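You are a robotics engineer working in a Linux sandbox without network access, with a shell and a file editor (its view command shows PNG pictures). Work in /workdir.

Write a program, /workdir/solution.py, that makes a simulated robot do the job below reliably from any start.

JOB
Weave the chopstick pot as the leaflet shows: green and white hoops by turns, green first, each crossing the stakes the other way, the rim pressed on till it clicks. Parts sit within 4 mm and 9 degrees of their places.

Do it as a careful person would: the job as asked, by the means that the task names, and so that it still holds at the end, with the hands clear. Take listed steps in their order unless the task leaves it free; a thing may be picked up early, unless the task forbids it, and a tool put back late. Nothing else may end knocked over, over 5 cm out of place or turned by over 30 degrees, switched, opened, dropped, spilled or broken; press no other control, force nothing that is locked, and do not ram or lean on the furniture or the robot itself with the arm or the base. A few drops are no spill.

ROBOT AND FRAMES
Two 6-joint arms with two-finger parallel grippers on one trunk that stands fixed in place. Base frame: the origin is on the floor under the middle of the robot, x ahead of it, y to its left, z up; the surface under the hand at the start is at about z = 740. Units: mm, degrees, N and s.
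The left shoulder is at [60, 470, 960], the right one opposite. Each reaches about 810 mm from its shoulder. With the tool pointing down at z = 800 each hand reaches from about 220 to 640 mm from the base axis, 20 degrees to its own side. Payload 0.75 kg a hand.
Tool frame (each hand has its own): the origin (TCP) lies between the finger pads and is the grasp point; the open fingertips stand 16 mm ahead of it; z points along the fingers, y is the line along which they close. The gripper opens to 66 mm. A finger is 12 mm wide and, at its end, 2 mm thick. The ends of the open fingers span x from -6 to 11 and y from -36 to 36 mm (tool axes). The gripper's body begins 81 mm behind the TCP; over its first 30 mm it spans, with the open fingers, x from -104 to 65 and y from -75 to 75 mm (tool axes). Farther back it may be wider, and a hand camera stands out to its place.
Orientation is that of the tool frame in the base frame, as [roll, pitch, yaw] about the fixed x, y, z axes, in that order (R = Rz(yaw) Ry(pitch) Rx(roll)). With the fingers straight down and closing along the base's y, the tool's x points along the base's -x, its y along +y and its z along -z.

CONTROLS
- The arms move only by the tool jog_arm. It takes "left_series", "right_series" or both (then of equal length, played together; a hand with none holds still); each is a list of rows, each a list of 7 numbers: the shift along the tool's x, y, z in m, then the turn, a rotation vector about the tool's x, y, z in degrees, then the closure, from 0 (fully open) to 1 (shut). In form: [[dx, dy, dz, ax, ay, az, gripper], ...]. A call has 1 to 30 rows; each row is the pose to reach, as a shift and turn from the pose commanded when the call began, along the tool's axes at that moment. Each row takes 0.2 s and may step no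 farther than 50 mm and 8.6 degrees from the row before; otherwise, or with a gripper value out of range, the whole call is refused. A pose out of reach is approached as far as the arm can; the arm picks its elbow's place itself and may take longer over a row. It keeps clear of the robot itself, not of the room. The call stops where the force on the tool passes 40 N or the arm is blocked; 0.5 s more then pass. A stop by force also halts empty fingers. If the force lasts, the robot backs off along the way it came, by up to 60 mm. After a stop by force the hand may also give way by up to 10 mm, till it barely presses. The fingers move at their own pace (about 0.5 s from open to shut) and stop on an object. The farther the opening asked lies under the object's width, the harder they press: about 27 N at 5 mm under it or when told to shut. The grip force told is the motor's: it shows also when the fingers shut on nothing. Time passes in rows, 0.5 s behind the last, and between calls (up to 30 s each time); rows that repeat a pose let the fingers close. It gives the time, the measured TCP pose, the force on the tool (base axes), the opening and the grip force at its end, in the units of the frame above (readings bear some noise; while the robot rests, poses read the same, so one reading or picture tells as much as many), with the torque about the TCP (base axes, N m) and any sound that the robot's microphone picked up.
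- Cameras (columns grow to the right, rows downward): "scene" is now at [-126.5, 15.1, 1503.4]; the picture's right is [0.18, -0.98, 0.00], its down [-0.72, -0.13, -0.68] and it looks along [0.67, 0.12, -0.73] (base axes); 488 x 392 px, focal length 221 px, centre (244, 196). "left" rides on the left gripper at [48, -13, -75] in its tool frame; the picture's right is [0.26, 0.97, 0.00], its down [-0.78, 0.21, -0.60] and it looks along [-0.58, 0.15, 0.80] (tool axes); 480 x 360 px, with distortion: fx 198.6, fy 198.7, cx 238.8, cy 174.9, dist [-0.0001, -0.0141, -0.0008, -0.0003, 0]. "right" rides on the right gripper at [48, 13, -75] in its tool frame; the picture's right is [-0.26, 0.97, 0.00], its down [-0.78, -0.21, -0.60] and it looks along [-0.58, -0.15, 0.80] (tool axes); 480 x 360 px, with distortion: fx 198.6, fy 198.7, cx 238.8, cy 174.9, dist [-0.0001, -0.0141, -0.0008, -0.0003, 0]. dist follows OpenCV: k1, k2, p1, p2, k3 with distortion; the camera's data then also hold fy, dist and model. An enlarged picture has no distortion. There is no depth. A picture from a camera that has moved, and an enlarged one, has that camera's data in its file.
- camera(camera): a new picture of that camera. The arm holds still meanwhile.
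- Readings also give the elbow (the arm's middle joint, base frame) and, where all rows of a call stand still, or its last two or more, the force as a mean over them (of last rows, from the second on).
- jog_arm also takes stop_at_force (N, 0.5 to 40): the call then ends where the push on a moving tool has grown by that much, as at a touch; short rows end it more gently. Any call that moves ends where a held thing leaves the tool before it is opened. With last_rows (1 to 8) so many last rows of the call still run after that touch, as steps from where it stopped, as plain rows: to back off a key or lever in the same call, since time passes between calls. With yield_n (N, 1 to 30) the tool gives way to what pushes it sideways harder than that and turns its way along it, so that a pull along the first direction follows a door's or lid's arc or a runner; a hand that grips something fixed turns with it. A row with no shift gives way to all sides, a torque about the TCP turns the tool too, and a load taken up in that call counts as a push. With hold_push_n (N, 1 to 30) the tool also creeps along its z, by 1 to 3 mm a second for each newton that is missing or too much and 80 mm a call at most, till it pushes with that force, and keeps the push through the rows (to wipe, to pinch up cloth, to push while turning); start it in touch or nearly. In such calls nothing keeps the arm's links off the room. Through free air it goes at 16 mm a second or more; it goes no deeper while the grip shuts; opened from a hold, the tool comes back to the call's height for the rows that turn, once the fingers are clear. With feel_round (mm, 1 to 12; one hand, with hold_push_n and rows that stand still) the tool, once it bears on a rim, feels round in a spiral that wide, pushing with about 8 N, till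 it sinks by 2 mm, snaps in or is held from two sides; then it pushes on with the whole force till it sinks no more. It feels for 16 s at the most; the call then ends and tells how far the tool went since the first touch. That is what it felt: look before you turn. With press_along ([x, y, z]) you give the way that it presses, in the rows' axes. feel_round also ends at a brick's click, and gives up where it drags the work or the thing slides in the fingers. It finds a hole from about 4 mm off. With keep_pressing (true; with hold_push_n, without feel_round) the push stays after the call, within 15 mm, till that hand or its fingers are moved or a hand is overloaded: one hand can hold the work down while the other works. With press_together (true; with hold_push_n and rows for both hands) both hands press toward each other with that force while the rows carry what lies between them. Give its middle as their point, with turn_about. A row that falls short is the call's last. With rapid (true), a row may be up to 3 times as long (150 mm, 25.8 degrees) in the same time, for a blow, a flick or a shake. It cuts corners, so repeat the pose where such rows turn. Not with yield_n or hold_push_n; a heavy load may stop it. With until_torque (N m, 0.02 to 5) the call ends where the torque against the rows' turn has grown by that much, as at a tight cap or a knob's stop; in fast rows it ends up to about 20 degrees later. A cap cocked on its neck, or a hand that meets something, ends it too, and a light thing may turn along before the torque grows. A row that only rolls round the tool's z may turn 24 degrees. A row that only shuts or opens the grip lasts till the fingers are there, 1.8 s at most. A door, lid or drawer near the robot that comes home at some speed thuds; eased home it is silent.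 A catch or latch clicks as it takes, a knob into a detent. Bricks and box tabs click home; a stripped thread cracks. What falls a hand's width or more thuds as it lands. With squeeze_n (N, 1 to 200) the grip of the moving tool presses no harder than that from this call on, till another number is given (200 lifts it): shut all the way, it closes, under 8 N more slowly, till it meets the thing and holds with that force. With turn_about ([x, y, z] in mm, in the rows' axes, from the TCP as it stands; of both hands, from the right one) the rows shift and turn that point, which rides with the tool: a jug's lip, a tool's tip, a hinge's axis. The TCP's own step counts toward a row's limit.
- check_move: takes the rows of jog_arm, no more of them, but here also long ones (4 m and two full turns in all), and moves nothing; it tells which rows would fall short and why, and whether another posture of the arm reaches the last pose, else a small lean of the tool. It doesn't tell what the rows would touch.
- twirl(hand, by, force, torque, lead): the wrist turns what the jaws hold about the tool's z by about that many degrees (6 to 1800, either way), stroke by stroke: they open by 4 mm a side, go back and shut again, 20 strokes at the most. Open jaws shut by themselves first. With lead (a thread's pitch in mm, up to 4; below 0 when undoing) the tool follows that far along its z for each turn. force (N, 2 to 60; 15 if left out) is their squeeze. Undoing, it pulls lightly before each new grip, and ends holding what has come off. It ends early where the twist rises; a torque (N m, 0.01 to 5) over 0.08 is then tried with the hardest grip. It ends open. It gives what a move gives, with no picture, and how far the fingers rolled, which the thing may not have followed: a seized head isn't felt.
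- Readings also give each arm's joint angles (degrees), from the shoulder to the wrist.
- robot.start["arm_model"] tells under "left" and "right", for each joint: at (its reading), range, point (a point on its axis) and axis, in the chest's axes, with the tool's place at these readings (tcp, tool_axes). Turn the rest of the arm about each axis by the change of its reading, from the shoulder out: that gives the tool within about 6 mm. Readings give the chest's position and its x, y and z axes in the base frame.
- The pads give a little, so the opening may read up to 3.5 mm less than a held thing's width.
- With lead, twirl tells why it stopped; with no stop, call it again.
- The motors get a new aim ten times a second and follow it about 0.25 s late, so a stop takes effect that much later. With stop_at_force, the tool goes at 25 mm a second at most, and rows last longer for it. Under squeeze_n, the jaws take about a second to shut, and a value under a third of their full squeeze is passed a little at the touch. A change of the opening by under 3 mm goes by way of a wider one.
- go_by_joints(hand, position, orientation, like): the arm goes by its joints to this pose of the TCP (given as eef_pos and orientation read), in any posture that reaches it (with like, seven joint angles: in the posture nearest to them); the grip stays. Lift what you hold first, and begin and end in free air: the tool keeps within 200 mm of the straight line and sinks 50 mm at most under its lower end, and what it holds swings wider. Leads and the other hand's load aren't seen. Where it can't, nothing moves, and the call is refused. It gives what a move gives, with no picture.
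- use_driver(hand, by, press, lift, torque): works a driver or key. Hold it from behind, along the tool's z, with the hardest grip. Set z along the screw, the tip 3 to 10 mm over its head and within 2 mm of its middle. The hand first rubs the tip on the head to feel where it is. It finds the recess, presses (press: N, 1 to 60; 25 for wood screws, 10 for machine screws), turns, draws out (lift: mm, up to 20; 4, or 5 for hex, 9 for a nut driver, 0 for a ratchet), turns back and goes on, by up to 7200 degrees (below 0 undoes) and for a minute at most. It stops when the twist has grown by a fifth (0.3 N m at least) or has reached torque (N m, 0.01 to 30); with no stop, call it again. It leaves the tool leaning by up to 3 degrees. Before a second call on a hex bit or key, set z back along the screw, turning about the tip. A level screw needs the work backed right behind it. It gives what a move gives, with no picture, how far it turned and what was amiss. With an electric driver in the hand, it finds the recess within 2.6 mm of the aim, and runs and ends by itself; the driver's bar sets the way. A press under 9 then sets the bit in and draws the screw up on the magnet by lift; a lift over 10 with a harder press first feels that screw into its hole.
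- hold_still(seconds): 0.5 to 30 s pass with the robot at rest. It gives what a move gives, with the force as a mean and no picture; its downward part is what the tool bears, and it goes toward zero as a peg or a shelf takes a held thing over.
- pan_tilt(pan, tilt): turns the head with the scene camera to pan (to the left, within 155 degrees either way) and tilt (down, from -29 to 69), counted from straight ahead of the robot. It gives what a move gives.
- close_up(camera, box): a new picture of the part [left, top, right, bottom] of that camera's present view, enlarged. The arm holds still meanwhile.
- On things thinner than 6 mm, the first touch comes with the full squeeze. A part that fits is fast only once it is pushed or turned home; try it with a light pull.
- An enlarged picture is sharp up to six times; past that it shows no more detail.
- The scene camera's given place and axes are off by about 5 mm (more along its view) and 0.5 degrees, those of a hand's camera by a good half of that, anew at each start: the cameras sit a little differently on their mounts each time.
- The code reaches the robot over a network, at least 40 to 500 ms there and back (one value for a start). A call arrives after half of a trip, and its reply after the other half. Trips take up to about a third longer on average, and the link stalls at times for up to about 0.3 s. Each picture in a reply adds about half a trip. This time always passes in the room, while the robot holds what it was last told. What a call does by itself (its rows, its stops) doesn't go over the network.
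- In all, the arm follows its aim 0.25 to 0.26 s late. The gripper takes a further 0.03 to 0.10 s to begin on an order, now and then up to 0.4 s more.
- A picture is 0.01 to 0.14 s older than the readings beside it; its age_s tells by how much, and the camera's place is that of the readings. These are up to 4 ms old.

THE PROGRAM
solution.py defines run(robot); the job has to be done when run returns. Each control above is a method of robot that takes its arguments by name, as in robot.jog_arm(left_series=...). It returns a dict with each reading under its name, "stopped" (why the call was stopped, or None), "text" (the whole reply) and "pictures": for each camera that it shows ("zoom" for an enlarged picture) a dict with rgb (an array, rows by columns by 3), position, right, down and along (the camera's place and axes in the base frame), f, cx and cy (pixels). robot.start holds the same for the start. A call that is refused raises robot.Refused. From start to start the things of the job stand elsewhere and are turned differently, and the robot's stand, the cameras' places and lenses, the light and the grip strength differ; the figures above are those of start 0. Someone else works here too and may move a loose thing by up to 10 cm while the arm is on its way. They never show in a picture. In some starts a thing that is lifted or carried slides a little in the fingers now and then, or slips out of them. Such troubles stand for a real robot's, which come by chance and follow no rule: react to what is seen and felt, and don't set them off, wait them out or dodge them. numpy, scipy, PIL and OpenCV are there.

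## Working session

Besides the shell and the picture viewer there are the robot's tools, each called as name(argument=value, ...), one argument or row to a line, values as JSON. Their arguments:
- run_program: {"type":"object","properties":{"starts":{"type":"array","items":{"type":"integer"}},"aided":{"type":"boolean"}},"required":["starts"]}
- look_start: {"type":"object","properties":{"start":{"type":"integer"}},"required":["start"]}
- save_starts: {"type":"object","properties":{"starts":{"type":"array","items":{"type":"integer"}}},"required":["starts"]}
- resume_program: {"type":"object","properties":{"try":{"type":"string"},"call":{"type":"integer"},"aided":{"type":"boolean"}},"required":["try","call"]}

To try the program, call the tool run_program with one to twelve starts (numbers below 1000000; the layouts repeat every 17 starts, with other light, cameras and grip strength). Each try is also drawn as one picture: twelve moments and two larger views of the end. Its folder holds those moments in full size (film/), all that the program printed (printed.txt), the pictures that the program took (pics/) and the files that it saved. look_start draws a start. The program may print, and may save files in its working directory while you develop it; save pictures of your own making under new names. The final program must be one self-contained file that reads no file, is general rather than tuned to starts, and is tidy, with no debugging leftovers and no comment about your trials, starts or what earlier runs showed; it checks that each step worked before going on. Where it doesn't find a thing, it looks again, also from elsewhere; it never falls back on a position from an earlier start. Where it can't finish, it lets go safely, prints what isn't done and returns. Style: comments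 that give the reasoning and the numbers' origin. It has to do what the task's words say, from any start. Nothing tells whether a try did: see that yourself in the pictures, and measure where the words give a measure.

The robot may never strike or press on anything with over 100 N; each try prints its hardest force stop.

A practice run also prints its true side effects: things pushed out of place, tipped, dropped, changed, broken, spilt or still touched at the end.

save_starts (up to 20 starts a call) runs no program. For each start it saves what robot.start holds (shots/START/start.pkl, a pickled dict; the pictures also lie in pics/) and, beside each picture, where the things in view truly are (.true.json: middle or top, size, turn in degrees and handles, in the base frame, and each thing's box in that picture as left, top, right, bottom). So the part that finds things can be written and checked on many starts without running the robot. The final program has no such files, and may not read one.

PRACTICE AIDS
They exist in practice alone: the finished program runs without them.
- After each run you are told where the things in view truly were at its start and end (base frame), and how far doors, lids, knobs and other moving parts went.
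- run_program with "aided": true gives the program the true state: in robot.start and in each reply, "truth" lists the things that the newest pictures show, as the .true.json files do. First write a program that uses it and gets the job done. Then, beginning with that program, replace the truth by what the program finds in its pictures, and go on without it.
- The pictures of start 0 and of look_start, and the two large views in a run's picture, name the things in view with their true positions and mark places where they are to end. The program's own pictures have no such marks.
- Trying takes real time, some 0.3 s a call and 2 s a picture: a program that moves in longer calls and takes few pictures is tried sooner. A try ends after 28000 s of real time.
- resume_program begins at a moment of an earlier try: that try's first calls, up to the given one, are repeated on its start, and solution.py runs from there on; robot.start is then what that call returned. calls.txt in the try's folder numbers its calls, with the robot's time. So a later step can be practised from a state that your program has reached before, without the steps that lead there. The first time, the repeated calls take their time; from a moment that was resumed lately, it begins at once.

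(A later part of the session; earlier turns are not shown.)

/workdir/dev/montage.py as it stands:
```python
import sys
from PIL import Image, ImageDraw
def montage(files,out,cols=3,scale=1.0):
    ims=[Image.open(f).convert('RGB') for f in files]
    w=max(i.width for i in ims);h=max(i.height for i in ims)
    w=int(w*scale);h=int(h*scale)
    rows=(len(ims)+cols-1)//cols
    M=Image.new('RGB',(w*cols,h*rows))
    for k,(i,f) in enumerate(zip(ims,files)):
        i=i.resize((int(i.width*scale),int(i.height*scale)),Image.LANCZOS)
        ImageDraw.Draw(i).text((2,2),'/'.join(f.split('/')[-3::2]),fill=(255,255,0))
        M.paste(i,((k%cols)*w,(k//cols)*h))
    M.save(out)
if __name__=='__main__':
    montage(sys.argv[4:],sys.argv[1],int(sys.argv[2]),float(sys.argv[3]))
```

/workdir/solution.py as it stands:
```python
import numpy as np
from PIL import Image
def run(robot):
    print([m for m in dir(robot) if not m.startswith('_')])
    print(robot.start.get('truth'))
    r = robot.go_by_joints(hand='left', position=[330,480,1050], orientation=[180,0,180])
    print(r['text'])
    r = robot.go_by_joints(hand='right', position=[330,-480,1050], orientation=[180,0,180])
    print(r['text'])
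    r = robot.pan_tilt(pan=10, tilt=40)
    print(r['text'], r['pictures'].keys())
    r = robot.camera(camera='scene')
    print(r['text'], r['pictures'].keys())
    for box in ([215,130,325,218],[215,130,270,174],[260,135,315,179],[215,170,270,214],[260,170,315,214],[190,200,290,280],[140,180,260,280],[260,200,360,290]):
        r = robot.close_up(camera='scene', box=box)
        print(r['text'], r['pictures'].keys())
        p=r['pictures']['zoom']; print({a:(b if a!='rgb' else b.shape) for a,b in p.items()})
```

View /tmp/m.png

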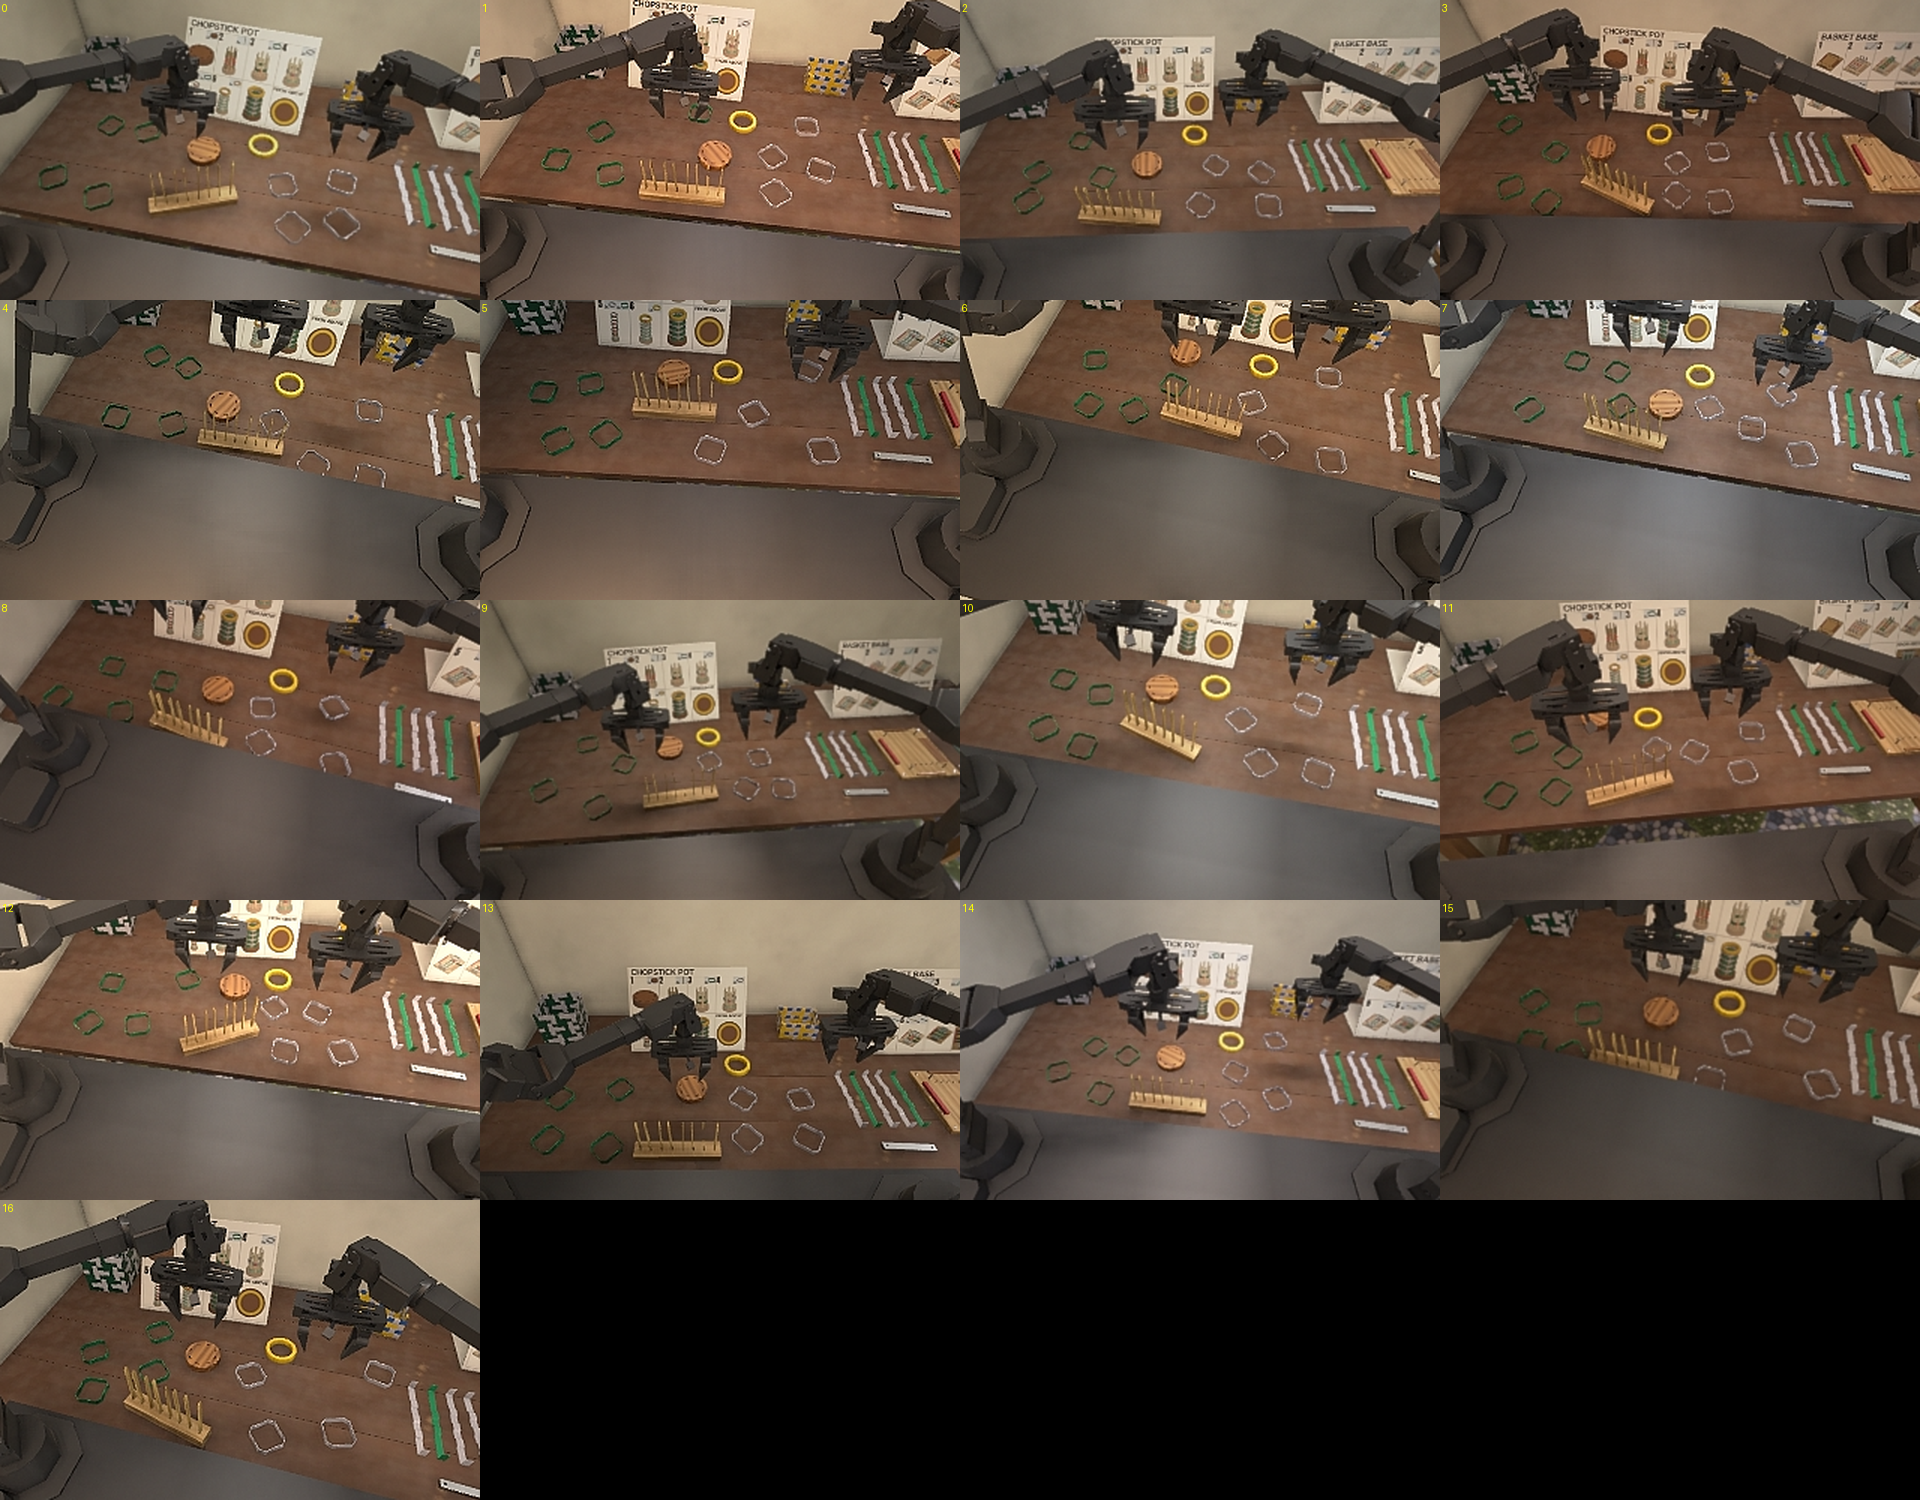

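```bash
cd /workdir; cat > dev/lib0.py <<'EOF'
import numpy as np, cv2, time, json, pickle
from scipy.spatial.transform import Rotation as Rot
np.set_printoptions(precision=2, suppress=True, linewidth=200)
def rpy(a): return Rot.from_euler('xyz', a, degrees=True).as_matrix()
def to_rpy(R): return Rot.from_matrix(R).as_euler('xyz', degrees=True)
def rotv(R): return Rot.from_matrix(R).as_rotvec(degrees=True)
def rot(v): return Rot.from_rotvec(v, degrees=True).as_matrix()
def down(yaw, pitch=0): 
    "tool down, tool x toward yaw; pitch>0 leans fingers toward tool +x"
    return rot([0,0,yaw]) @ np.diag([1.,-1,-1]) @ rot([0,pitch,0])
class Arm:
    def __init__(s, robot, name):
        s.robot=robot; s.name=name; s.read(robot.start); s.cp=s.p.copy(); s.cR=s.R.copy(); s.grip=0.
    def read(s, r):
        n=s.name; s.r=r
        s.p=np.array(r[n+'_eef_pos']); s.R=rpy(r[n+'_orientation']); s.F=np.array(r[n+'_contact_force'])
        s.w=r[n+'_gripper_width']; s.q=np.array(r[n+'_joint angles']); s.M=np.array(r[n+'_moment'])
        return r
    def joints(s,p,R,**k):
        r=s.read(s.robot.go_by_joints(hand=s.name,position=[float(v) for v in p],orientation=[float(v) for v in to_rpy(R)],**k))
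        s.cp=np.array(p,float); s.cR=R.copy(); return r
    def path(s, poses, **k):
        rows=[]
        for p,R,g in poses:
            rows.append([*map(float,s.cR.T@(p-s.cp)/1000),*map(float,rotv(s.cR.T@R)),float(g)])
        r=s.read(s.robot.jog_arm(**{s.name+'_series':rows},**k))
        s.cp,s.cR,s.grip=np.array(poses[-1][0],float),poses[-1][1],poses[-1][2]
        if r['stopped']: print('STOPPED',r['stopped']); 
        return r
    def cmd(s,p=None,R=None,g=None,step=30,turn=8,hold=0,**k):
        p=s.cp if p is None else np.array(p,float); R=s.cR if R is None else R; g=s.grip if g is None else g
        v=rotv(s.cR.T@R); n=int(max(1,np.ceil(np.linalg.norm(p-s.cp)/step),np.ceil(np.linalg.norm(v)/turn)))
        poses=[(s.cp+(p-s.cp)*i/n, s.cR@rot(v*i/n), g) for i in range(1,n+1)]+[(p,R,g)]*hold
        for i in range(0,len(poses),30): r=s.path(poses[i:i+30],**k)
        return r
    def go(s,p,R,n=2,**k):
        p=np.array(p,float)
        r=s.cmd(p,R,**k)
        for i in range(n):
            r=s.cmd(s.cp+(p-s.p), R@s.R.T@s.cR)
        return r
    def show(s,t=''):
        print(t,s.name,'t',s.r['time_s'],'p',s.p,'p-cmd',s.p-s.cp,'dR',rotv(s.R@s.cR.T),'F',s.F,'w',s.w,'q',s.q[[0,1,3,4,5,6]])
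def proj(pic,P):
    d=np.asarray(P,float)-pic['position']; z=d@pic['along']
    return np.stack([pic['cx']+pic['f']*(d@pic['right'])/z, pic['cy']+pic['f']*(d@pic['down'])/z],-1)
def campose(arm):
    sg=1 if arm.name=='left' else -1
    c=np.array([48,-13*sg,-75.]); A=np.array([[.26*sg,.97,0],[-.78,.21*sg,-.6],[-.58,.15*sg,.8]])
    return dict(position=arm.p+arm.R@c,right=arm.R@A[0],down=arm.R@A[1],along=arm.R@A[2],f=198.6,cx=238.8,cy=174.9)
def zoom(robot,cam,uv,k,W=480,H=360):
    w,h=W/k/2,H/k/2
    u=float(np.clip(uv[0],w,W-w)); v=float(np.clip(uv[1],h,H-h))
    return robot.close_up(camera=cam,box=[u-w,v-h,u+w,v+h])['pictures']['zoom']
EOF
cat > dev/e1.py <<'EOF'
def run(robot):
    import os; print(os.getcwd(), os.listdir('.'))
    L=Arm(robot,'left'); Rr=Arm(robot,'right')
    t0=time.time()
    Rr.joints([330,-400,1000],down(180))
    foot=np.array([526,181,766.])
    # camera straight above the foot
    R=down(140,36)
    sg=1; c=np.array([48,-13,-75.])
    for h in (170,):
        r=L.go(foot+[0,0,h]-R@c,R); L.show(); print(r['pictures'].keys())
        p=robot.camera(camera='left')['pictures']['left']
        zoom(robot,'left',proj(p,foot),2.5)
        zoom(robot,'left',proj(p,foot+[30,0,0]),6)
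        zoom(robot,'left',proj(p,foot+[-30,0,0]),6)
    print('real',time.time()-t0)
    for hoop in ([576,377,755.],):
        r=L.go(np.array(hoop)+[0,0,170]-R@c,R); L.show()
        p=robot.camera(camera='left')['pictures']['left']
        zoom(robot,'left',proj(p,hoop),2.8)
    # stake tips
    R=down(140,0)
    L.go([420,300,1000],R)
    L.go([340,270,930],R); L.show()
    p=robot.camera(camera='left')['pictures']['left']
    zoom(robot,'left',proj(p,[310,258,890]),5)
    R=down(202,0)
    L.go([380,285,920],R); L.show()
    p=robot.camera(camera='left')['pictures']['left']
    zoom(robot,'left',proj(p,[310,258,890]),5)
    print('real',time.time()-t0)
    # step responses
    R=down(140,0)
    L.go([450,250,950],R); L.show('start')
    for ax in range(3):
        for st in [1]*8+[-1]*14+[1]*6:
            d=np.zeros(3); d[ax]=st
            L.cmd(L.cp+d); L.show(f'ax{ax} {st}')
    print('real',time.time()-t0)
EOF
cat dev/lib0.py dev/e1.py > solution.py
```

```text
(no output)
```

run_program(
  starts=[0],
)

```text
start 0: the program ran to its end; ended at 117 s after 113 calls; force stops 0; side effects: none; picture: runs/004_start0/film.png
truly, at the start (base frame, mm): wooden pot foot middle [526.0, 181.0, 753.0], turned 86.0 degrees; bamboo stake middle [310.0, 258.0, 821.0], turned -68.0 degrees; bamboo stake middle [319.0, 235.0, 821.0], turned -68.0 degrees; bamboo stake middle [331.0, 206.0, 821.0], turned -68.0 degrees; bamboo stake middle [340.0, 183.0, 821.0], turned -68.0 degrees; bamboo stake middle [351.0, 154.0, 821.0], turned -68.0 degrees; bamboo stake middle [360.0, 131.0, 821.0], turned -68.0 degrees; bamboo stake middle [371.0, 105.0, 821.0], turned -68.0 degrees; bamboo stake middle [382.0, 76.0, 821.0], turned -68.0 degrees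; strap hoop middle [316.0, 427.0, 747.0], turned 166.0 degrees; strap hoop middle [322.0, -92.0, 747.0], turned 7.0 degrees; strap hoop middle [352.0, 580.0, 747.0], turned -101.0 degrees; strap hoop middle [358.0, -214.0, 747.0], turned 179.0 degrees; strap hoop middle [576.0, 377.0, 747.0], turned -9.0 degrees; strap hoop middle [449.0, -60.0, 747.0], turned -26.0 degrees; strap hoop middle [583.0, 504.0, 747.0], turned -68.0 degrees
truly, at the end (base frame, mm): wooden pot foot middle [526.0, 181.0, 753.0], turned 86.0 degrees; bamboo stake middle [371.0, 105.0, 821.0], turned -68.0 degrees; bamboo stake middle [382.0, 76.0, 821.0], turned -68.0 degrees; strap hoop middle [316.0, 427.0, 747.0], turned 166.0 degrees; strap hoop middle [322.0, -92.0, 747.0], turned 7.0 degrees; strap hoop middle [352.0, 580.0, 747.0], turned -101.0 degrees; strap hoop middle [358.0, -214.0, 747.0], turned 179.0 degrees; strap hoop middle [576.0, 377.0, 747.0], turned -9.0 degrees; strap hoop middle [449.0, -60.0, 747.0], turned -26.0 degrees; strap hoop middle [583.0, 504.0, 747.0], turned -68.0 degrees; strap hoop middle [491.0, -222.0, 747.0], turned 123.0 degrees; pot rim middle [588.0, 7.0, 747.0], turned -85.0 degrees; steel bar middle [325.0, -490.0, 746.0], turned -93.0 degrees; long strap middle [490.0, -391.0, 753.0], turned -89.0 degrees; long strap middle [490.0, -437.0, 753.0], turned -91.0 degrees; long strap middle [490.0, -483.0, 753.0], turned -90.0 degrees
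105.4 p [ 542.8  317.6 1038.2] p-cmd [-303.5  146.   208.4] dR [ -9.9  -27.1   30.02] F [-2.   0.7 -3.2] w 65.8 q [ 17.4  35.2  41.8   0.3 105.2 -22.7]
ax2 -1 left t 106.2 p [ 543.9  317.2 1038.3] p-cmd [-302.4  145.6  209.5] dR [-10.17 -27.41  30.04] F [17.9 -6.2  7.4] w 65.8 q [ 17.4  35.2  41.8   0.3 104.8 -22.7]
ax2 -1 left t 107.1 p [ 544.   317.2 1038.3] p-cmd [-302.3  145.6  210.5] dR [-10.17 -27.41  30.04] F [ 7.9 -4.2  3. ] w 65.8 q [ 17.4  35.2  41.8   0.3 104.8 -22.7]
ax2 -1 left t 107.9 p [ 544.   317.2 1038.3] p-cmd [-302.3  145.6  211.5] dR [-10.26 -27.47  30.05] F [ 6.9 -2.6  3.2] w 65.8 q [ 17.4  35.2  41.8   0.3 104.8 -22.7]
ax2 -1 left t 108.7 p [ 544.8  317.1 1038.4] p-cmd [-301.5  145.5  212.6] dR [-10.28 -27.61  30.04] F [18.8 -6.3  8.5] w 65.8 q [ 17.4  35.2  41.8   0.3 104.6 -22.7]
ax2 -1 left t 109.5 p [ 545.   317.1 1038.3] p-cmd [-301.3  145.5  213.5] dR [-10.37 -27.66  30.05] F [11.7 -5.   6.2] w 65.8 q [ 17.4  35.2  41.9   0.3 104.5 -22.7]
ax2 -1 left t 110.3 p [ 545.7  317.4 1036.1] p-cmd [-300.6  145.8  212.3] dR [-10.37 -27.66  30.05] F [19.8 -6.4  9.6] w 65.8 q [ 17.3  35.2  42.2   0.3 104.2 -22.8]
ax2 -1 left t 111.1 p [ 546.   317.5 1035.5] p-cmd [-300.3  145.9  212.7] dR [-10.37 -27.66  30.05] F [19.  -6.2 10. ] w 65.8 q [ 17.3  35.2  42.4   0.3 104.  -22.9]
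ax2 -1 left t 111.9 p [ 545.9  317.6 1035.5] p-cmd [-300.4  146.   213.7] dR [-10.37 -27.66  30.05] F [-3.   0.8 -2.1] w 65.8 q [ 17.3  35.2  42.4   0.3 104.  -22.9]
ax2 1 left t 112.7 p [ 546.   317.6 1035.6] p-cmd [-300.3  146.   212.8] dR [-10.37 -27.66  30.05] F [-2.5  0.2 -0.9] w 65.8 q [ 17.3  35.2  42.4   0.3 104.  -22.9]
ax2 1 left t 113.5 p [ 546.   317.7 1035.7] p-cmd [-300.3  146.1  211.9] dR [-10.37 -27.66  30.05] F [-14.6   4.2  -8.6] w 65.8 q [ 17.3  35.2  42.4   0.3 104.  -22.9]
ax2 1 left t 114.3 p [ 545.7  318.  1037.3] p-cmd [-300.6  146.4  212.5] dR [-10.39 -27.8   30.03] F [-21.2   5.9 -12.4] w 65.8 q [ 17.3  35.2  42.1   0.3 104.2 -22.9]
ax2 1 left t 115.1 p [ 545.7  318.  1037.5] p-cmd [-300.6  146.4  211.7] dR [-10.39 -27.8   30.03] F [-2.5  1.1 -2.8] w 65.8 q [ 17.3  35.2  42.1   0.3 104.3 -22.9]
ax2 1 left t 115.9 p [ 545.6  318.  1037.6] p-cmd [-300.7  146.4  210.8] dR [-10.39 -27.8   30.03] F [-4.2  0.4 -4.3] w 65.8 q [ 17.3  35.2  42.1   0.3 104.3 -22.9]
ax2 1 left t 116.8 p [ 544.8  318.3 1037.5] p-cmd [-301.5  146.7  209.7] dR [-10.2  -27.55  30.03] F [-6.   1.3 -4.8] w 65.8 q [ 17.3  35.2  42.    0.3 104.5 -22.9]
real 112.60980010032654
```

```bash
cd /workdir; head -22 runs/004_start0/printed.txt | cut -c1-260; ls runs/004_start0/pics | grep png | wc -l;  ls runs/004_start0/pics | grep png | head -30; head -30 runs/004_start0/calls.txt; python3 dev/montage.py /tmp/m.png 3 1.2 $(ls runs/004_start0/pics/*.png | tail -n +4 | head -12)
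```

```text
/workdir/runs/004_start0 ['.link', 'solution.py', 'printed.txt', 'pics']
 left t 5.0 p [483.8 190.6 889.7] p-cmd [-141.    -10.6   124.87] dR [-10.56 -28.48  32.32] F [-8.7  5.8  1. ] w 65.8 q [ 33.5  66.8  14.5  -0.3 124.9   4.9]
dict_keys([])
real 8.693011999130249
 left t 11.8 p [559.6 494.2 922.5] p-cmd [-351.1   164.1   210.57] dR [-11.47 -29.31  32.64] F [-25.    2.9  -2.5] w 65.8 q [  4.8  62.2  20.5 -23.7 125.1 -44. ]
 left t 31.8 p [ 385.6  380.4 1046.9] p-cmd [-389.   106.4  143.8] dR [-11.59 -29.15  32.49] F [-12.1   1.6  -8. ] w 65.8 q [ 15.   -3.6  96.7   0.5  87.6 -24.7]
 left t 40.3 p [ 442.3  366.8 1024.3] p-cmd [-347.1  105.6  166. ] dR [-11.22 -28.58  29.99] F [-14.    3.4  -7. ] w 65.8 q [14.9  7.6 87.3  0.4 85.7 36.9]
real 42.8396942615509
start left t 48.4 p [ 540.   322.3 1047.7] p-cmd [-306.3  150.7  219.9] dR [-10.78 -28.32  30.05] F [-24.7   7.3 -11.8] w 65.8 q [ 17.   32.9  44.1   0.3 103.9 -23.2]
ax0 1 left t 49.2 p [ 542.8  321.1 1047.6] p-cmd [-304.5  149.5  219.8] dR [-10.78 -28.32  30.05] F [-26.1   8.7 -12.7] w 65.8 q [ 17.   33.9  42.3   0.3 104.7 -23.2]
ax0 1 left t 50.0 p [ 543.5  320.8 1048.5] p-cmd [-304.8  149.2  220.7] dR [-10.78 -28.32  30.05] F [-26.6   8.5 -14. ] w 65.8 q [ 17.   34.1  41.7   0.3 104.9 -23.2]
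ax0 1 left t 50.8 p [ 543.8  320.7 1048.8] p-cmd [-305.5  149.1  221. ] dR [-10.86 -28.37  30.06] F [-27.    7.  -13.3] w 65.8 q [ 17.   34.2  41.5   0.3 105.1 -23.2]
ax0 1 left t 51.6 p [ 544.6  320.3 1049. ] p-cmd [-305.7  148.7  221.2] dR [-10.78 -28.32  30.05] F [-28.    8.  -13.3] w 65.8 q [ 17.   34.7  40.6   0.3 105.5 -23.2]
ax0 1 left t 52.5 p [ 545.8  320.1 1048.9] p-cmd [-305.5  148.5  221.1] dR [-10.78 -28.32  30.05] F [-28.5   8.9 -13.3] w 65.8 q [ 17.   35.1  40.    0.3 105.8 -23.2]
ax0 1 left t 53.3 p [ 546.6  320.3 1049.5] p-cmd [-305.7  148.7  221.7] dR [-10.78 -28.32  30.05] F [-28.6   7.4 -13.5] w 65.8 q [ 17.   35.5  39.2   0.3 106.2 -23.2]
ax0 1 left t 54.1 p [ 547.1  321.3 1049.5] p-cmd [-306.2  149.7  221.7] dR [-10.78 -28.32  30.05] F [-22.3   5.6  -9.3] w 65.8 q [ 16.9  35.6  39.    0.3 106.3 -23.3]
ax0 1 left t 54.9 p [ 547.5  322.2 1050.1] p-cmd [-306.8  150.6  222.3] dR [-10.78 -28.32  30.05] F [-28.8   7.5 -13.3] w 65.8 q [ 16.7  35.7  38.6   0.3 106.4 -23.4]
ax0 -1 left t 55.7 p [ 548.2  322.  1049.3] p-cmd [-305.1  150.4  221.5] dR [-10.78 -28.32  30.05] F [-27.7   8.1 -12.7] w 65.8 q [ 16.7  35.9  38.5   0.3 106.5 -23.4]
ax0 -1 left t 56.5 p [ 548.1  322.1 1048.1] p-cmd [-304.2  150.5  220.3] dR [-10.75 -28.18  30.06] F [14.2 -4.1  9.9] w 65.8 q [ 16.7  35.9  38.7   0.3 106.4 -23.4]
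ax0 -1 left t 57.4 p [ 548.1  322.  1047.8] p-cmd [-303.2  150.4  220. ] dR [-10.75 -28.18  30.06] F [13.3 -2.6  9. ] w 65.8 q [ 16.7  35.9  38.7   0.3 106.3 -23.4]
ax0 -1 left t 58.2 p [ 547.9  321.9 1044.7] p-cmd [-302.4  150.3  216.9] dR [-10.56 -27.92  30.06] F [17.3 -4.6  9.6] w 65.8 q [ 16.8  35.9  39.3   0.3 106.  -23.4]
ax0 -1 left t 59.1 p [ 547.4  321.1 1038.7] p-cmd [-301.9  149.5  210.9] dR [-10.26 -27.47  30.05] F [19.7 -6.4  8.6] w 65.8 q [ 16.9  36.   40.5   0.3 105.4 -23.3]
13
000_left.png
000_right.png
000_scene.png
006_left.png
007_zoom.png
008_zoom.png
009_zoom.png
014_left.png
015_zoom.png
025_left.png
026_zoom.png
031_left.png
032_zoom.png
1 1.5 s go_by_joints
2 3.4 s jog_arm
3 4.2 s jog_arm
4 5.0 s jog_arm
5 5.1 s camera
6 5.3 s close_up
7 5.4 s close_up
8 5.6 s close_up
9 7.9 s jog_arm
10 10.3 s jog_arm
11 11.8 s jog_arm
12 11.9 s camera
13 12.1 s close_up
14 16.6 s jog_arm
15 19.8 s jog_arm
16 22.2 s jog_arm
17 26.8 s jog_arm
18 29.6 s jog_arm
19 31.8 s jog_arm
20 31.9 s camera
21 32.1 s close_up
22 35.6 s jog_arm
23 38.2 s jog_arm
24 40.3 s jog_arm
25 40.4 s camera
26 40.5 s close_up
27 43.6 s jog_arm
28 46.4 s jog_arm
29 48.4 s jog_arm
30 49.2 s jog_arm
```

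View /tmp/m.png

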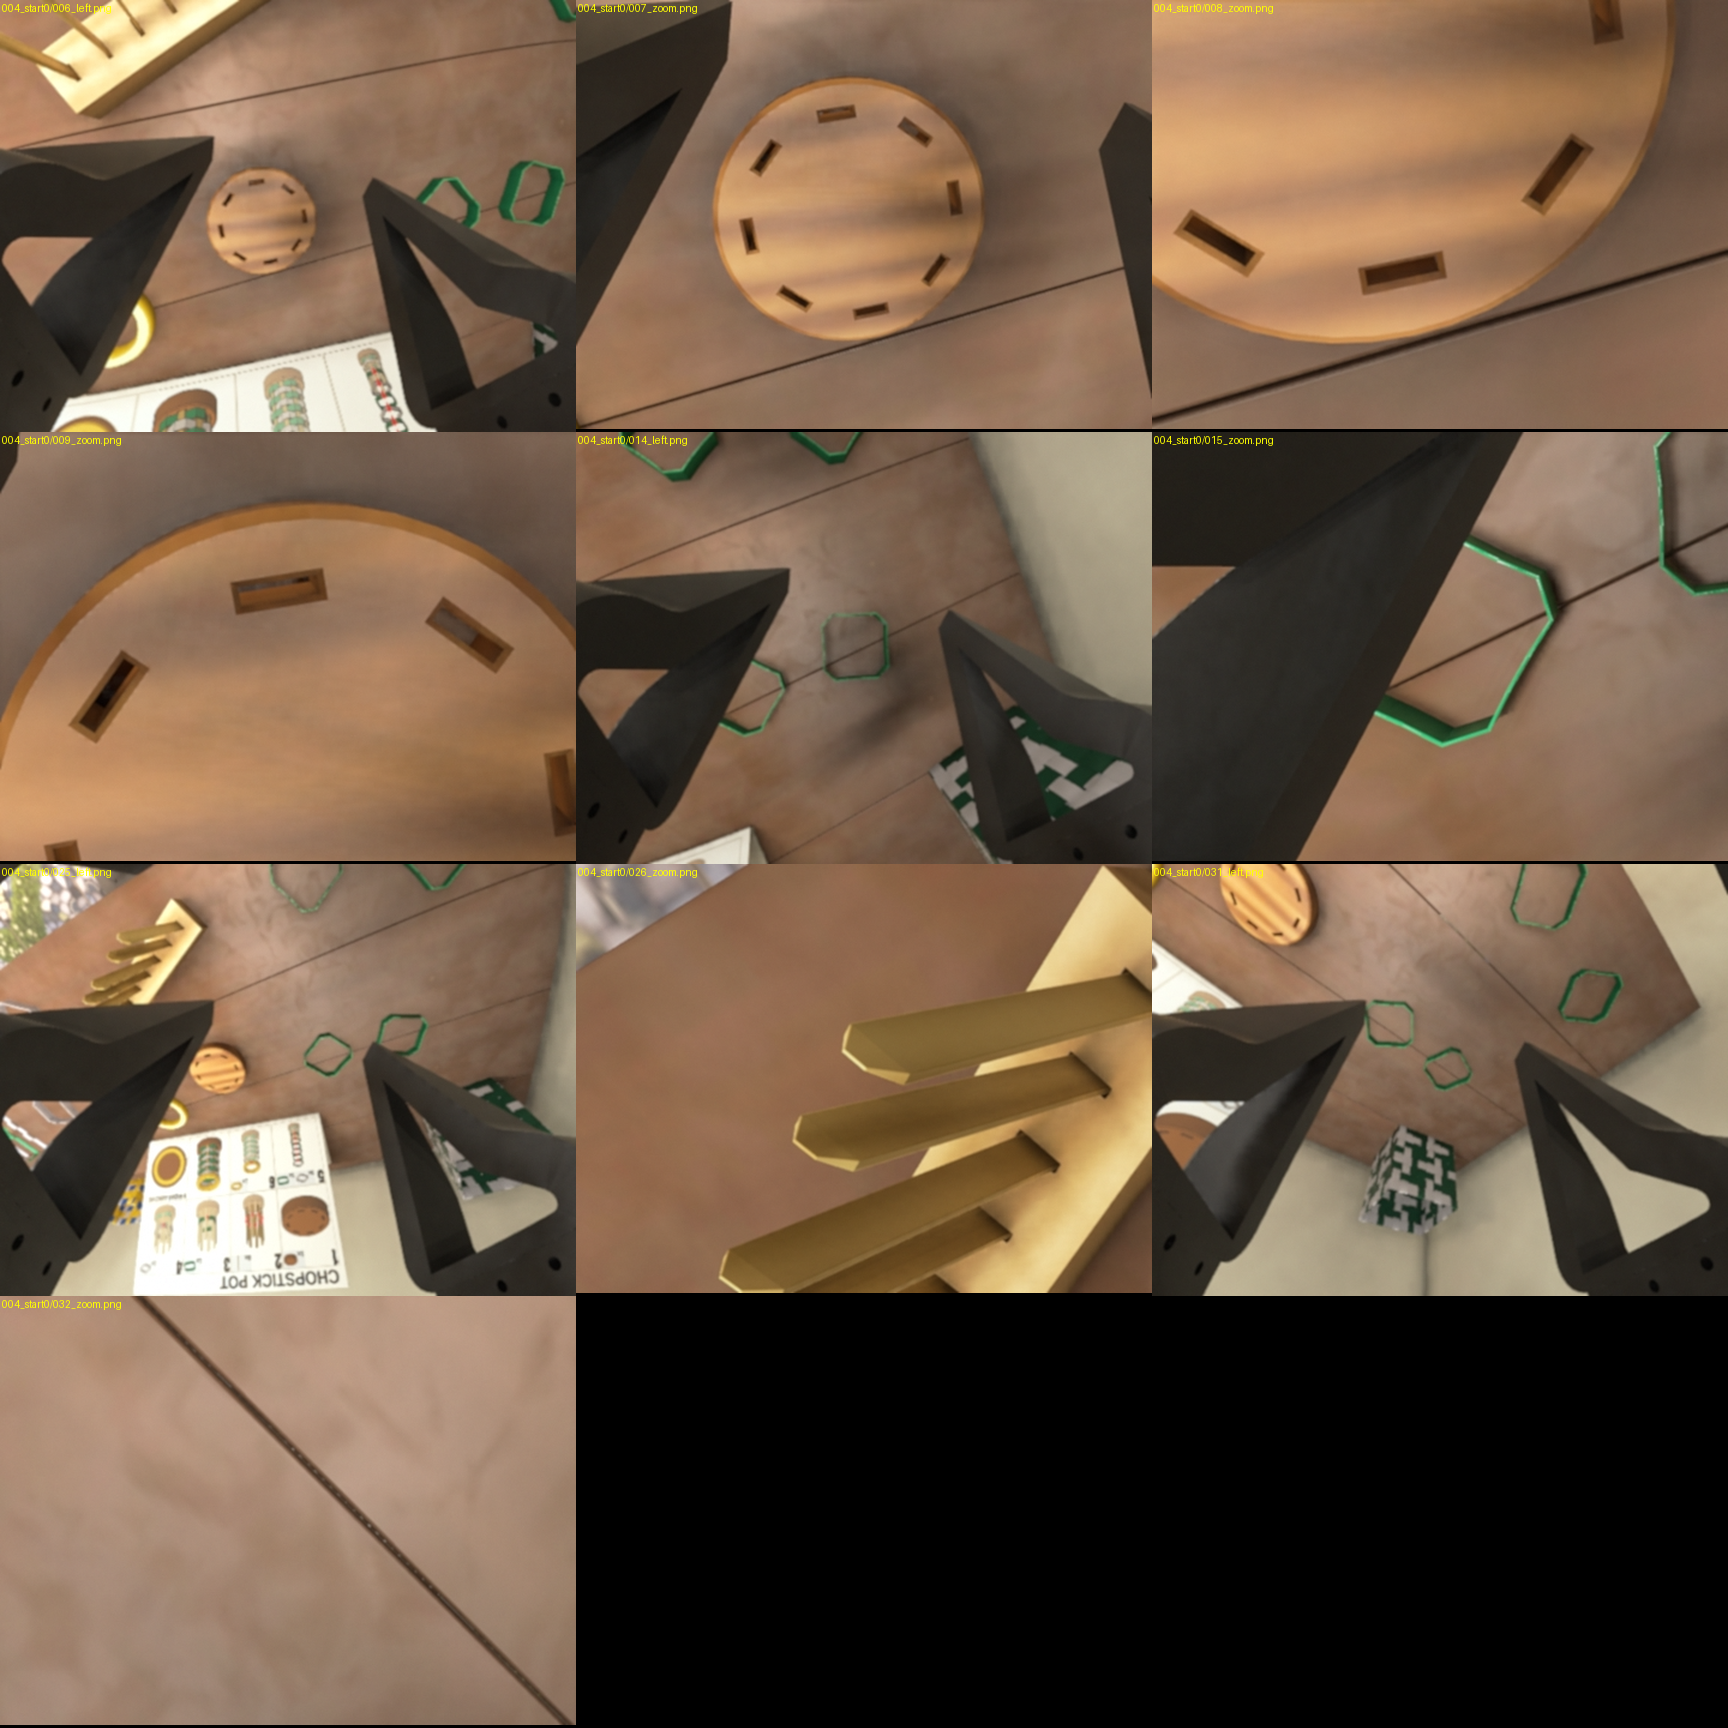

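```bash
cd /workdir; cat >> dev/lib0.py <<'EOF'
UP=305.9; OFF=11.3; FORE=300.; HAND=199.8
def fk(name,q):
    sg=1 if name=='left' else -1
    R=rot([0,0,-sg*q[0]]); p=np.array([60,470*sg,960.1])
    p=p+R@rot([0,q[1]+OFF,0])@[0,0,UP]
    R=R@rot([0,q[1]+q[2],0]); p=p+R@[0,0,FORE]
    R=R@rot([0,0,-sg*q[3]])@rot([0,q[4],0])@rot([0,0,-sg*q[5]])
    return p+R@[0,0,HAND],R
def ik(name,p,R):
    sg=1 if name=='left' else -1
    w=np.asarray(p)-R[:,2]*HAND-[60,470*sg,960.1]
    az=np.degrees(np.arctan2(w[1],w[0])); d=np.linalg.norm(w)
    if d>UP+FORE: return None
    a=np.degrees(np.arctan2(np.hypot(w[0],w[1]),w[2]))-np.degrees(np.arccos((UP**2+d*d-FORE**2)/(2*UP*d)))
    e=180-np.degrees(np.arccos((UP**2+FORE**2-d*d)/(2*UP*FORE)))
    W=(rot([0,0,az])@rot([0,a+e,0])).T@R
    u,v,t=Rot.from_matrix(W).as_euler('ZYZ',degrees=True)
    return np.array([-sg*az,a-OFF,e+OFF,-sg*u,v,-sg*t])
EOF
cat > /tmp/t.py <<'EOF'
exec(open('/workdir/dev/lib0.py').read())
for s in range(4):
  d=pickle.load(open(f'/workdir/shots/{s}/start.pkl','rb'))
  for n in ('left','right'):
    q=np.array(d['arm_model'][n]['at'])[[0,1,3,4,5,6]]
    p,R=fk(n,q); R0=rpy(d[n+'_orientation'])
    print(p-d[n+'_eef_pos'],rotv(R@R0.T),ik(n,d[n+'_eef_pos'],R0)-q)
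print(fk('left',[4.8,62.2,20.5,-23.7,125.1,-44.]))
print(d['arm_model'])
EOF
python3 /tmp/t.py
cat > dev/e2.py <<'EOF'
def run(robot):
    L=Arm(robot,'left'); Rr=Arm(robot,'right')
    t0=time.time()
    Rr.joints([330,-400,1000],down(180))
    R=down(150,0)
    def sh(t):
        print(t,'t',L.r['time_s'],'p',L.p,'p-cmd',L.p-L.cp,'dq',ik('left',L.p,L.R)-ik('left',L.cp,L.cR),'F',L.F,'M',L.M)
    L.joints([450,300,950],R); sh('joints')
    L.read(robot.hold_still(seconds=1)); sh('hold')
    L.read(robot.hold_still(seconds=2)); sh('hold')
    L.cmd(); sh('zero')
    L.cmd(); sh('zero')
    for ax in range(3):
        for st in [1]*4+[-1]*7+[1]*3+[10,0,-10,0]:
            d=np.zeros(3); d[ax]=st
            L.cmd(L.cp+d); sh(f'ax{ax} {st:3d}')
    L.cmd(L.cp+[0,0,-60]); sh('down60')
    L.cmd(); sh('zero')
    L.cmd(L.cp+[0,0,60]); sh('up60')
    L.cmd(); sh('zero')
    print('real',time.time()-t0)
EOF
cat dev/lib0.py dev/e2.py > solution.py
```

```text
[ 0.19 -0.21 -0.07] [0.04 0.03 0.  ] [-0.01 -0.09  0.11  0.01 -0.07 -0.01]
[-0.02 -0.05 -0.18] [0.03 0.06 0.06] [ 0.03 -0.01 -0.02 -0.06  0.    0.1 ]
[ 0.12 -0.21 -0.28] [-0.04  0.01 -0.08] [ 0.01 -0.04  0.01 -0.03  0.05  0.09]
[ 0.42 -0.03 -0.19] [-0.03  0.1   0.03] [ 0.02 -0.15  0.17  0.   -0.13  0.05]
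[ 0.05 -0.38 -0.3 ] [-0.03  0.07 -0.1 ] [ 0.01 -0.08  0.07 -0.07  0.    0.1 ]
[ 0.16  0.2  -0.07] [ 0.04  0.09 -0.  ] [ 0.04 -0.08  0.1  -0.09 -0.06  0.04]
[ 0.   -0.5  -0.18] [ 0.01  0.02 -0.03] [-0.04 -0.09  0.09 -0.01 -0.02 -0.01]
[ 0.22  0.3  -0.21] [-0.04  0.09  0.04] [ 0.03 -0.14  0.17 -0.06 -0.11  0.07]
(array([559.69, 493.98, 922.03]), array([[-0.63,  0.64, -0.45],
       [ 0.52,  0.77,  0.37],
       [ 0.58, -0.  , -0.82]]))
{'left': {'at': [50.41, 8.72, 0.0, 78.3, 0.0, 93.64, 50.28], 'range': [[-175.0, 175.0], [-104.0, 70.0], [0.0, 0.0], [2.0, 178.0], [-175.0, 175.0], [-105.0, 126.0], [-175.0, 175.0]], 'point': [[60.0, 470.0, -48.1], [60.0, 470.0, 0.0], [60.0, 470.0, 0.0], [126.5, 389.6, 287.5], [253.8, 235.7, 297.9], [317.5, 158.7, 303.1], [316.7, 159.7, 198.4]], 'axis': [[0.0, 0.0, -1.0], [0.7706, 0.6374, 0.0], [0.0, 0.0, 0.0], [0.7706, 0.6374, 0.0], [-0.6365, 0.7695, -0.052], [0.7706, 0.6374, 0.0001], [0.0073, -0.0089, 0.9999]], 'slides': [False, False, False, False, False, False, False], 'tcp': [316.1, 160.5, 103.4], 'tool_axes': [[-1.0, 0.0013, 0.0065], [0.0013, 1.0, 0.0089], [-0.0065, 0.0089, -0.9999]]}, 'right': {'at': [60.66, 18.18, 0.0, 65.24, 0.03, 97.33, 60.52], 'range': [[-175.0, 175.0], [-104.0, 70.0], [0.0, 0.0], [2.0, 178.0], [-175.0, 175.0], [-105.0, 126.0], [-175.0, 175.0]], 'point': [[60.0, -470.0, -48.0], [60.0, -470.0, 0.0], [60.0, -470.0, 0.0], [133.6, -339.1, 266.5], [230.9, -165.9, 289.4], [279.6, -79.3, 300.9], [278.9, -80.5, 196.1]], 'axis': [[0.0, 0.0, 1.0], [-0.8718, 0.4899, 0.0], [0.0, 0.0, 0.0], [-0.8718, 0.4899, 0.0], [0.4867, 0.866, 0.1146], [-0.8718, 0.4899, 0.0005], [-0.0068, -0.0112, -0.9999]], 'slides': [False, False, False, False, False, False, False], 'tcp': [278.3, -81.5, 101.1], 'tool_axes': [[-1.0, -0.0018, 0.0061], [-0.0019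, 0.9999, -0.0112], [-0.006, -0.0112, -0.9999]]}}
```

run_program(
  starts=[0],
)

```text
start 0: the program ran to its end; ended at 56 s after 64 calls; force stops 0; side effects: none; picture: runs/005_start0/film.png
truly, at the start (base frame, mm): wooden pot foot middle [526.0, 181.0, 753.0], turned 86.0 degrees; bamboo stake middle [310.0, 258.0, 821.0], turned -68.0 degrees; bamboo stake middle [319.0, 235.0, 821.0], turned -68.0 degrees; bamboo stake middle [331.0, 206.0, 821.0], turned -68.0 degrees; bamboo stake middle [340.0, 183.0, 821.0], turned -68.0 degrees; bamboo stake middle [351.0, 154.0, 821.0], turned -68.0 degrees; bamboo stake middle [360.0, 131.0, 821.0], turned -68.0 degrees; bamboo stake middle [371.0, 105.0, 821.0], turned -68.0 degrees; bamboo stake middle [382.0, 76.0, 821.0], turned -68.0 degrees; strap hoop middle [316.0, 427.0, 747.0], turned 166.0 degrees; strap hoop middle [322.0, -92.0, 747.0], turned 7.0 degrees; strap hoop middle [352.0, 580.0, 747.0], turned -101.0 degrees; strap hoop middle [358.0, -214.0, 747.0], turned 179.0 degrees; strap hoop middle [576.0, 377.0, 747.0], turned -9.0 degrees; strap hoop middle [449.0, -60.0, 747.0], turned -26.0 degrees; strap hoop middle [583.0, 504.0, 747.0], turned -68.0 degrees
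truly, at the end (base frame, mm): wooden pot foot middle [526.0, 181.0, 753.0], turned 86.0 degrees; bamboo stake middle [310.0, 258.0, 821.0], turned -68.0 degrees; bamboo stake middle [319.0, 235.0, 821.0], turned -68.0 degrees; bamboo stake middle [331.0, 206.0, 821.0], turned -68.0 degrees; bamboo stake middle [340.0, 183.0, 821.0], turned -68.0 degrees; bamboo stake middle [351.0, 154.0, 821.0], turned -68.0 degrees; bamboo stake middle [360.0, 131.0, 821.0], turned -68.0 degrees; bamboo stake middle [371.0, 105.0, 821.0], turned -68.0 degrees; bamboo stake middle [382.0, 76.0, 821.0], turned -68.0 degrees; strap hoop middle [316.0, 427.0, 747.0], turned 166.0 degrees; strap hoop middle [322.0, -92.0, 747.0], turned 7.0 degrees; strap hoop middle [352.0, 580.0, 747.0], turned -101.0 degrees; strap hoop middle [358.0, -214.0, 747.0], turned 179.0 degrees; strap hoop middle [576.0, 377.0, 747.0], turned -9.0 degrees; strap hoop middle [449.0, -60.0, 747.0], turned -26.0 degrees; strap hoop middle [583.0, 504.0, 747.0], turned -68.0 degrees
  0.05 -0.05 -0.18] F [-0.8  1.3 -3.9] M [ 0.02  0.04 -0.04]
ax2  -1 t 42.9 p [446.9 301.7 938.1] p-cmd [ -3.1   1.7 -13.9] dq [-0.06  1.55  0.5   0.05  0.17 -0.17] F [ 0.6  1.2 -2.1] M [ 0.09  0.22 -0.02]
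ax2  -1 t 43.7 p [447.5 301.6 938.3] p-cmd [ -2.5   1.6 -12.7] dq [-0.05  1.45  0.39 -0.03  0.16 -0.14] F [ 3.9 -0.8 -0.3] M [ 0.19  0.38 -0.06]
ax2  -1 t 44.5 p [448.4 301.1 938.5] p-cmd [ -1.6   1.1 -11.5] dq [-0.05  1.39  0.25  0.    0.08 -0.15] F [ 9.  -3.6  2.4] M [0.14 0.34 0.01]
ax2  -1 t 45.3 p [448.6 301.  938.4] p-cmd [ -1.4   1.  -10.6] dq [-0.06  1.31  0.17  0.02  0.12 -0.16] F [ 5.7 -2.5  1.1] M [0.11 0.39 0.  ]
ax2  -1 t 46.1 p [448.6 301.  938.4] p-cmd [-1.4  1.  -9.6] dq [-0.06  1.26  0.05  0.02  0.3  -0.16] F [ 4.7 -2.6  0.7] M [ 0.11  0.34 -0.03]
ax2  -1 t 46.9 p [448.8 300.8 938.1] p-cmd [-1.2  0.8 -8.9] dq [-0.05  1.21 -0.01  0.03  0.31 -0.15] F [ 6.8 -2.7  2.4] M [0.19 0.36 0.  ]
ax2   1 t 47.8 p [448.9 300.7 938. ] p-cmd [ -1.1   0.7 -10. ] dq [-0.05  1.23  0.18  0.04  0.01 -0.15] F [ 7.4 -3.4  2. ] M [ 0.14  0.34 -0.03]
ax2   1 t 48.6 p [448.9 300.7 938. ] p-cmd [ -1.1   0.7 -11. ] dq [-0.05  1.28  0.3   0.04 -0.17 -0.15] F [ 1.3  0.3 -0.6] M [-0.03 -0.06 -0.01]
ax2   1 t 49.4 p [448.8 300.8 938.1] p-cmd [ -1.2   0.8 -11.9] dq [-0.05  1.31  0.44  0.04 -0.34 -0.16] F [ 2.5 -2.  -2.1] M [-0.17 -0.34  0.  ]
ax2  10 t 50.2 p [446.4 302.  941.4] p-cmd [ -3.6   2.  -18.6] dq [-0.06  1.78  1.1   0.02 -0.45 -0.16] F [-4.8  1.1 -8.4] M [-0.16 -0.33  0.02]
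ax2   0 t 51.0 p [446.4 302.1 941.8] p-cmd [ -3.6   2.1 -18.2] dq [-0.08  1.75  1.06  0.02 -0.39 -0.18] F [-4.3  1.2 -8.6] M [-0.21 -0.33  0.01]
ax2 -10 t 51.8 p [450.1 300.4 941.7] p-cmd [ 0.1  0.4 -8.3] dq [-0.08  1.28 -0.24  0.05  0.28 -0.19] F [ 8.8 -4.5  3.8] M [0.18 0.32 0.04]
ax2   0 t 52.6 p [450.1 300.5 941.6] p-cmd [ 0.1  0.5 -8.4] dq [-0.09  1.28 -0.22  0.05  0.25 -0.2 ] F [ 8.9 -4.1  2.8] M [0.15 0.37 0.01]
down60 t 53.6 p [453.5 300.8 889.7] p-cmd [ 3.5  0.8 -0.3] dq [-0.27  0.69 -1.03 -0.04  0.64 -0.25] F [ 3.6 -1.9  6.2] M [0.12 0.28 0.05]
zero t 54.4 p [453.4 301.  888.6] p-cmd [ 3.4  1.  -1.4] dq [-0.29  0.75 -0.89 -0.04  0.44 -0.27] F [ 2.8 -3.4  6.2] M [0.15 0.37 0.06]
up60 t 55.4 p [449.6 302.5 927.7] p-cmd [ -0.4   2.5 -22.3] dq [-0.28  2.78  0.34 -0.02 -0.4  -0.36] F [-2.5  2.5 -8.9] M [-0.18 -0.3  -0.05]
zero t 56.2 p [449.6 302.3 928.7] p-cmd [ -0.4   2.3 -21.3] dq [-0.25  2.73  0.21 -0.02 -0.23 -0.34] F [-1.4  1.5 -8.8] M [-0.18 -0.38 -0.04]
real 55.07861876487732
```

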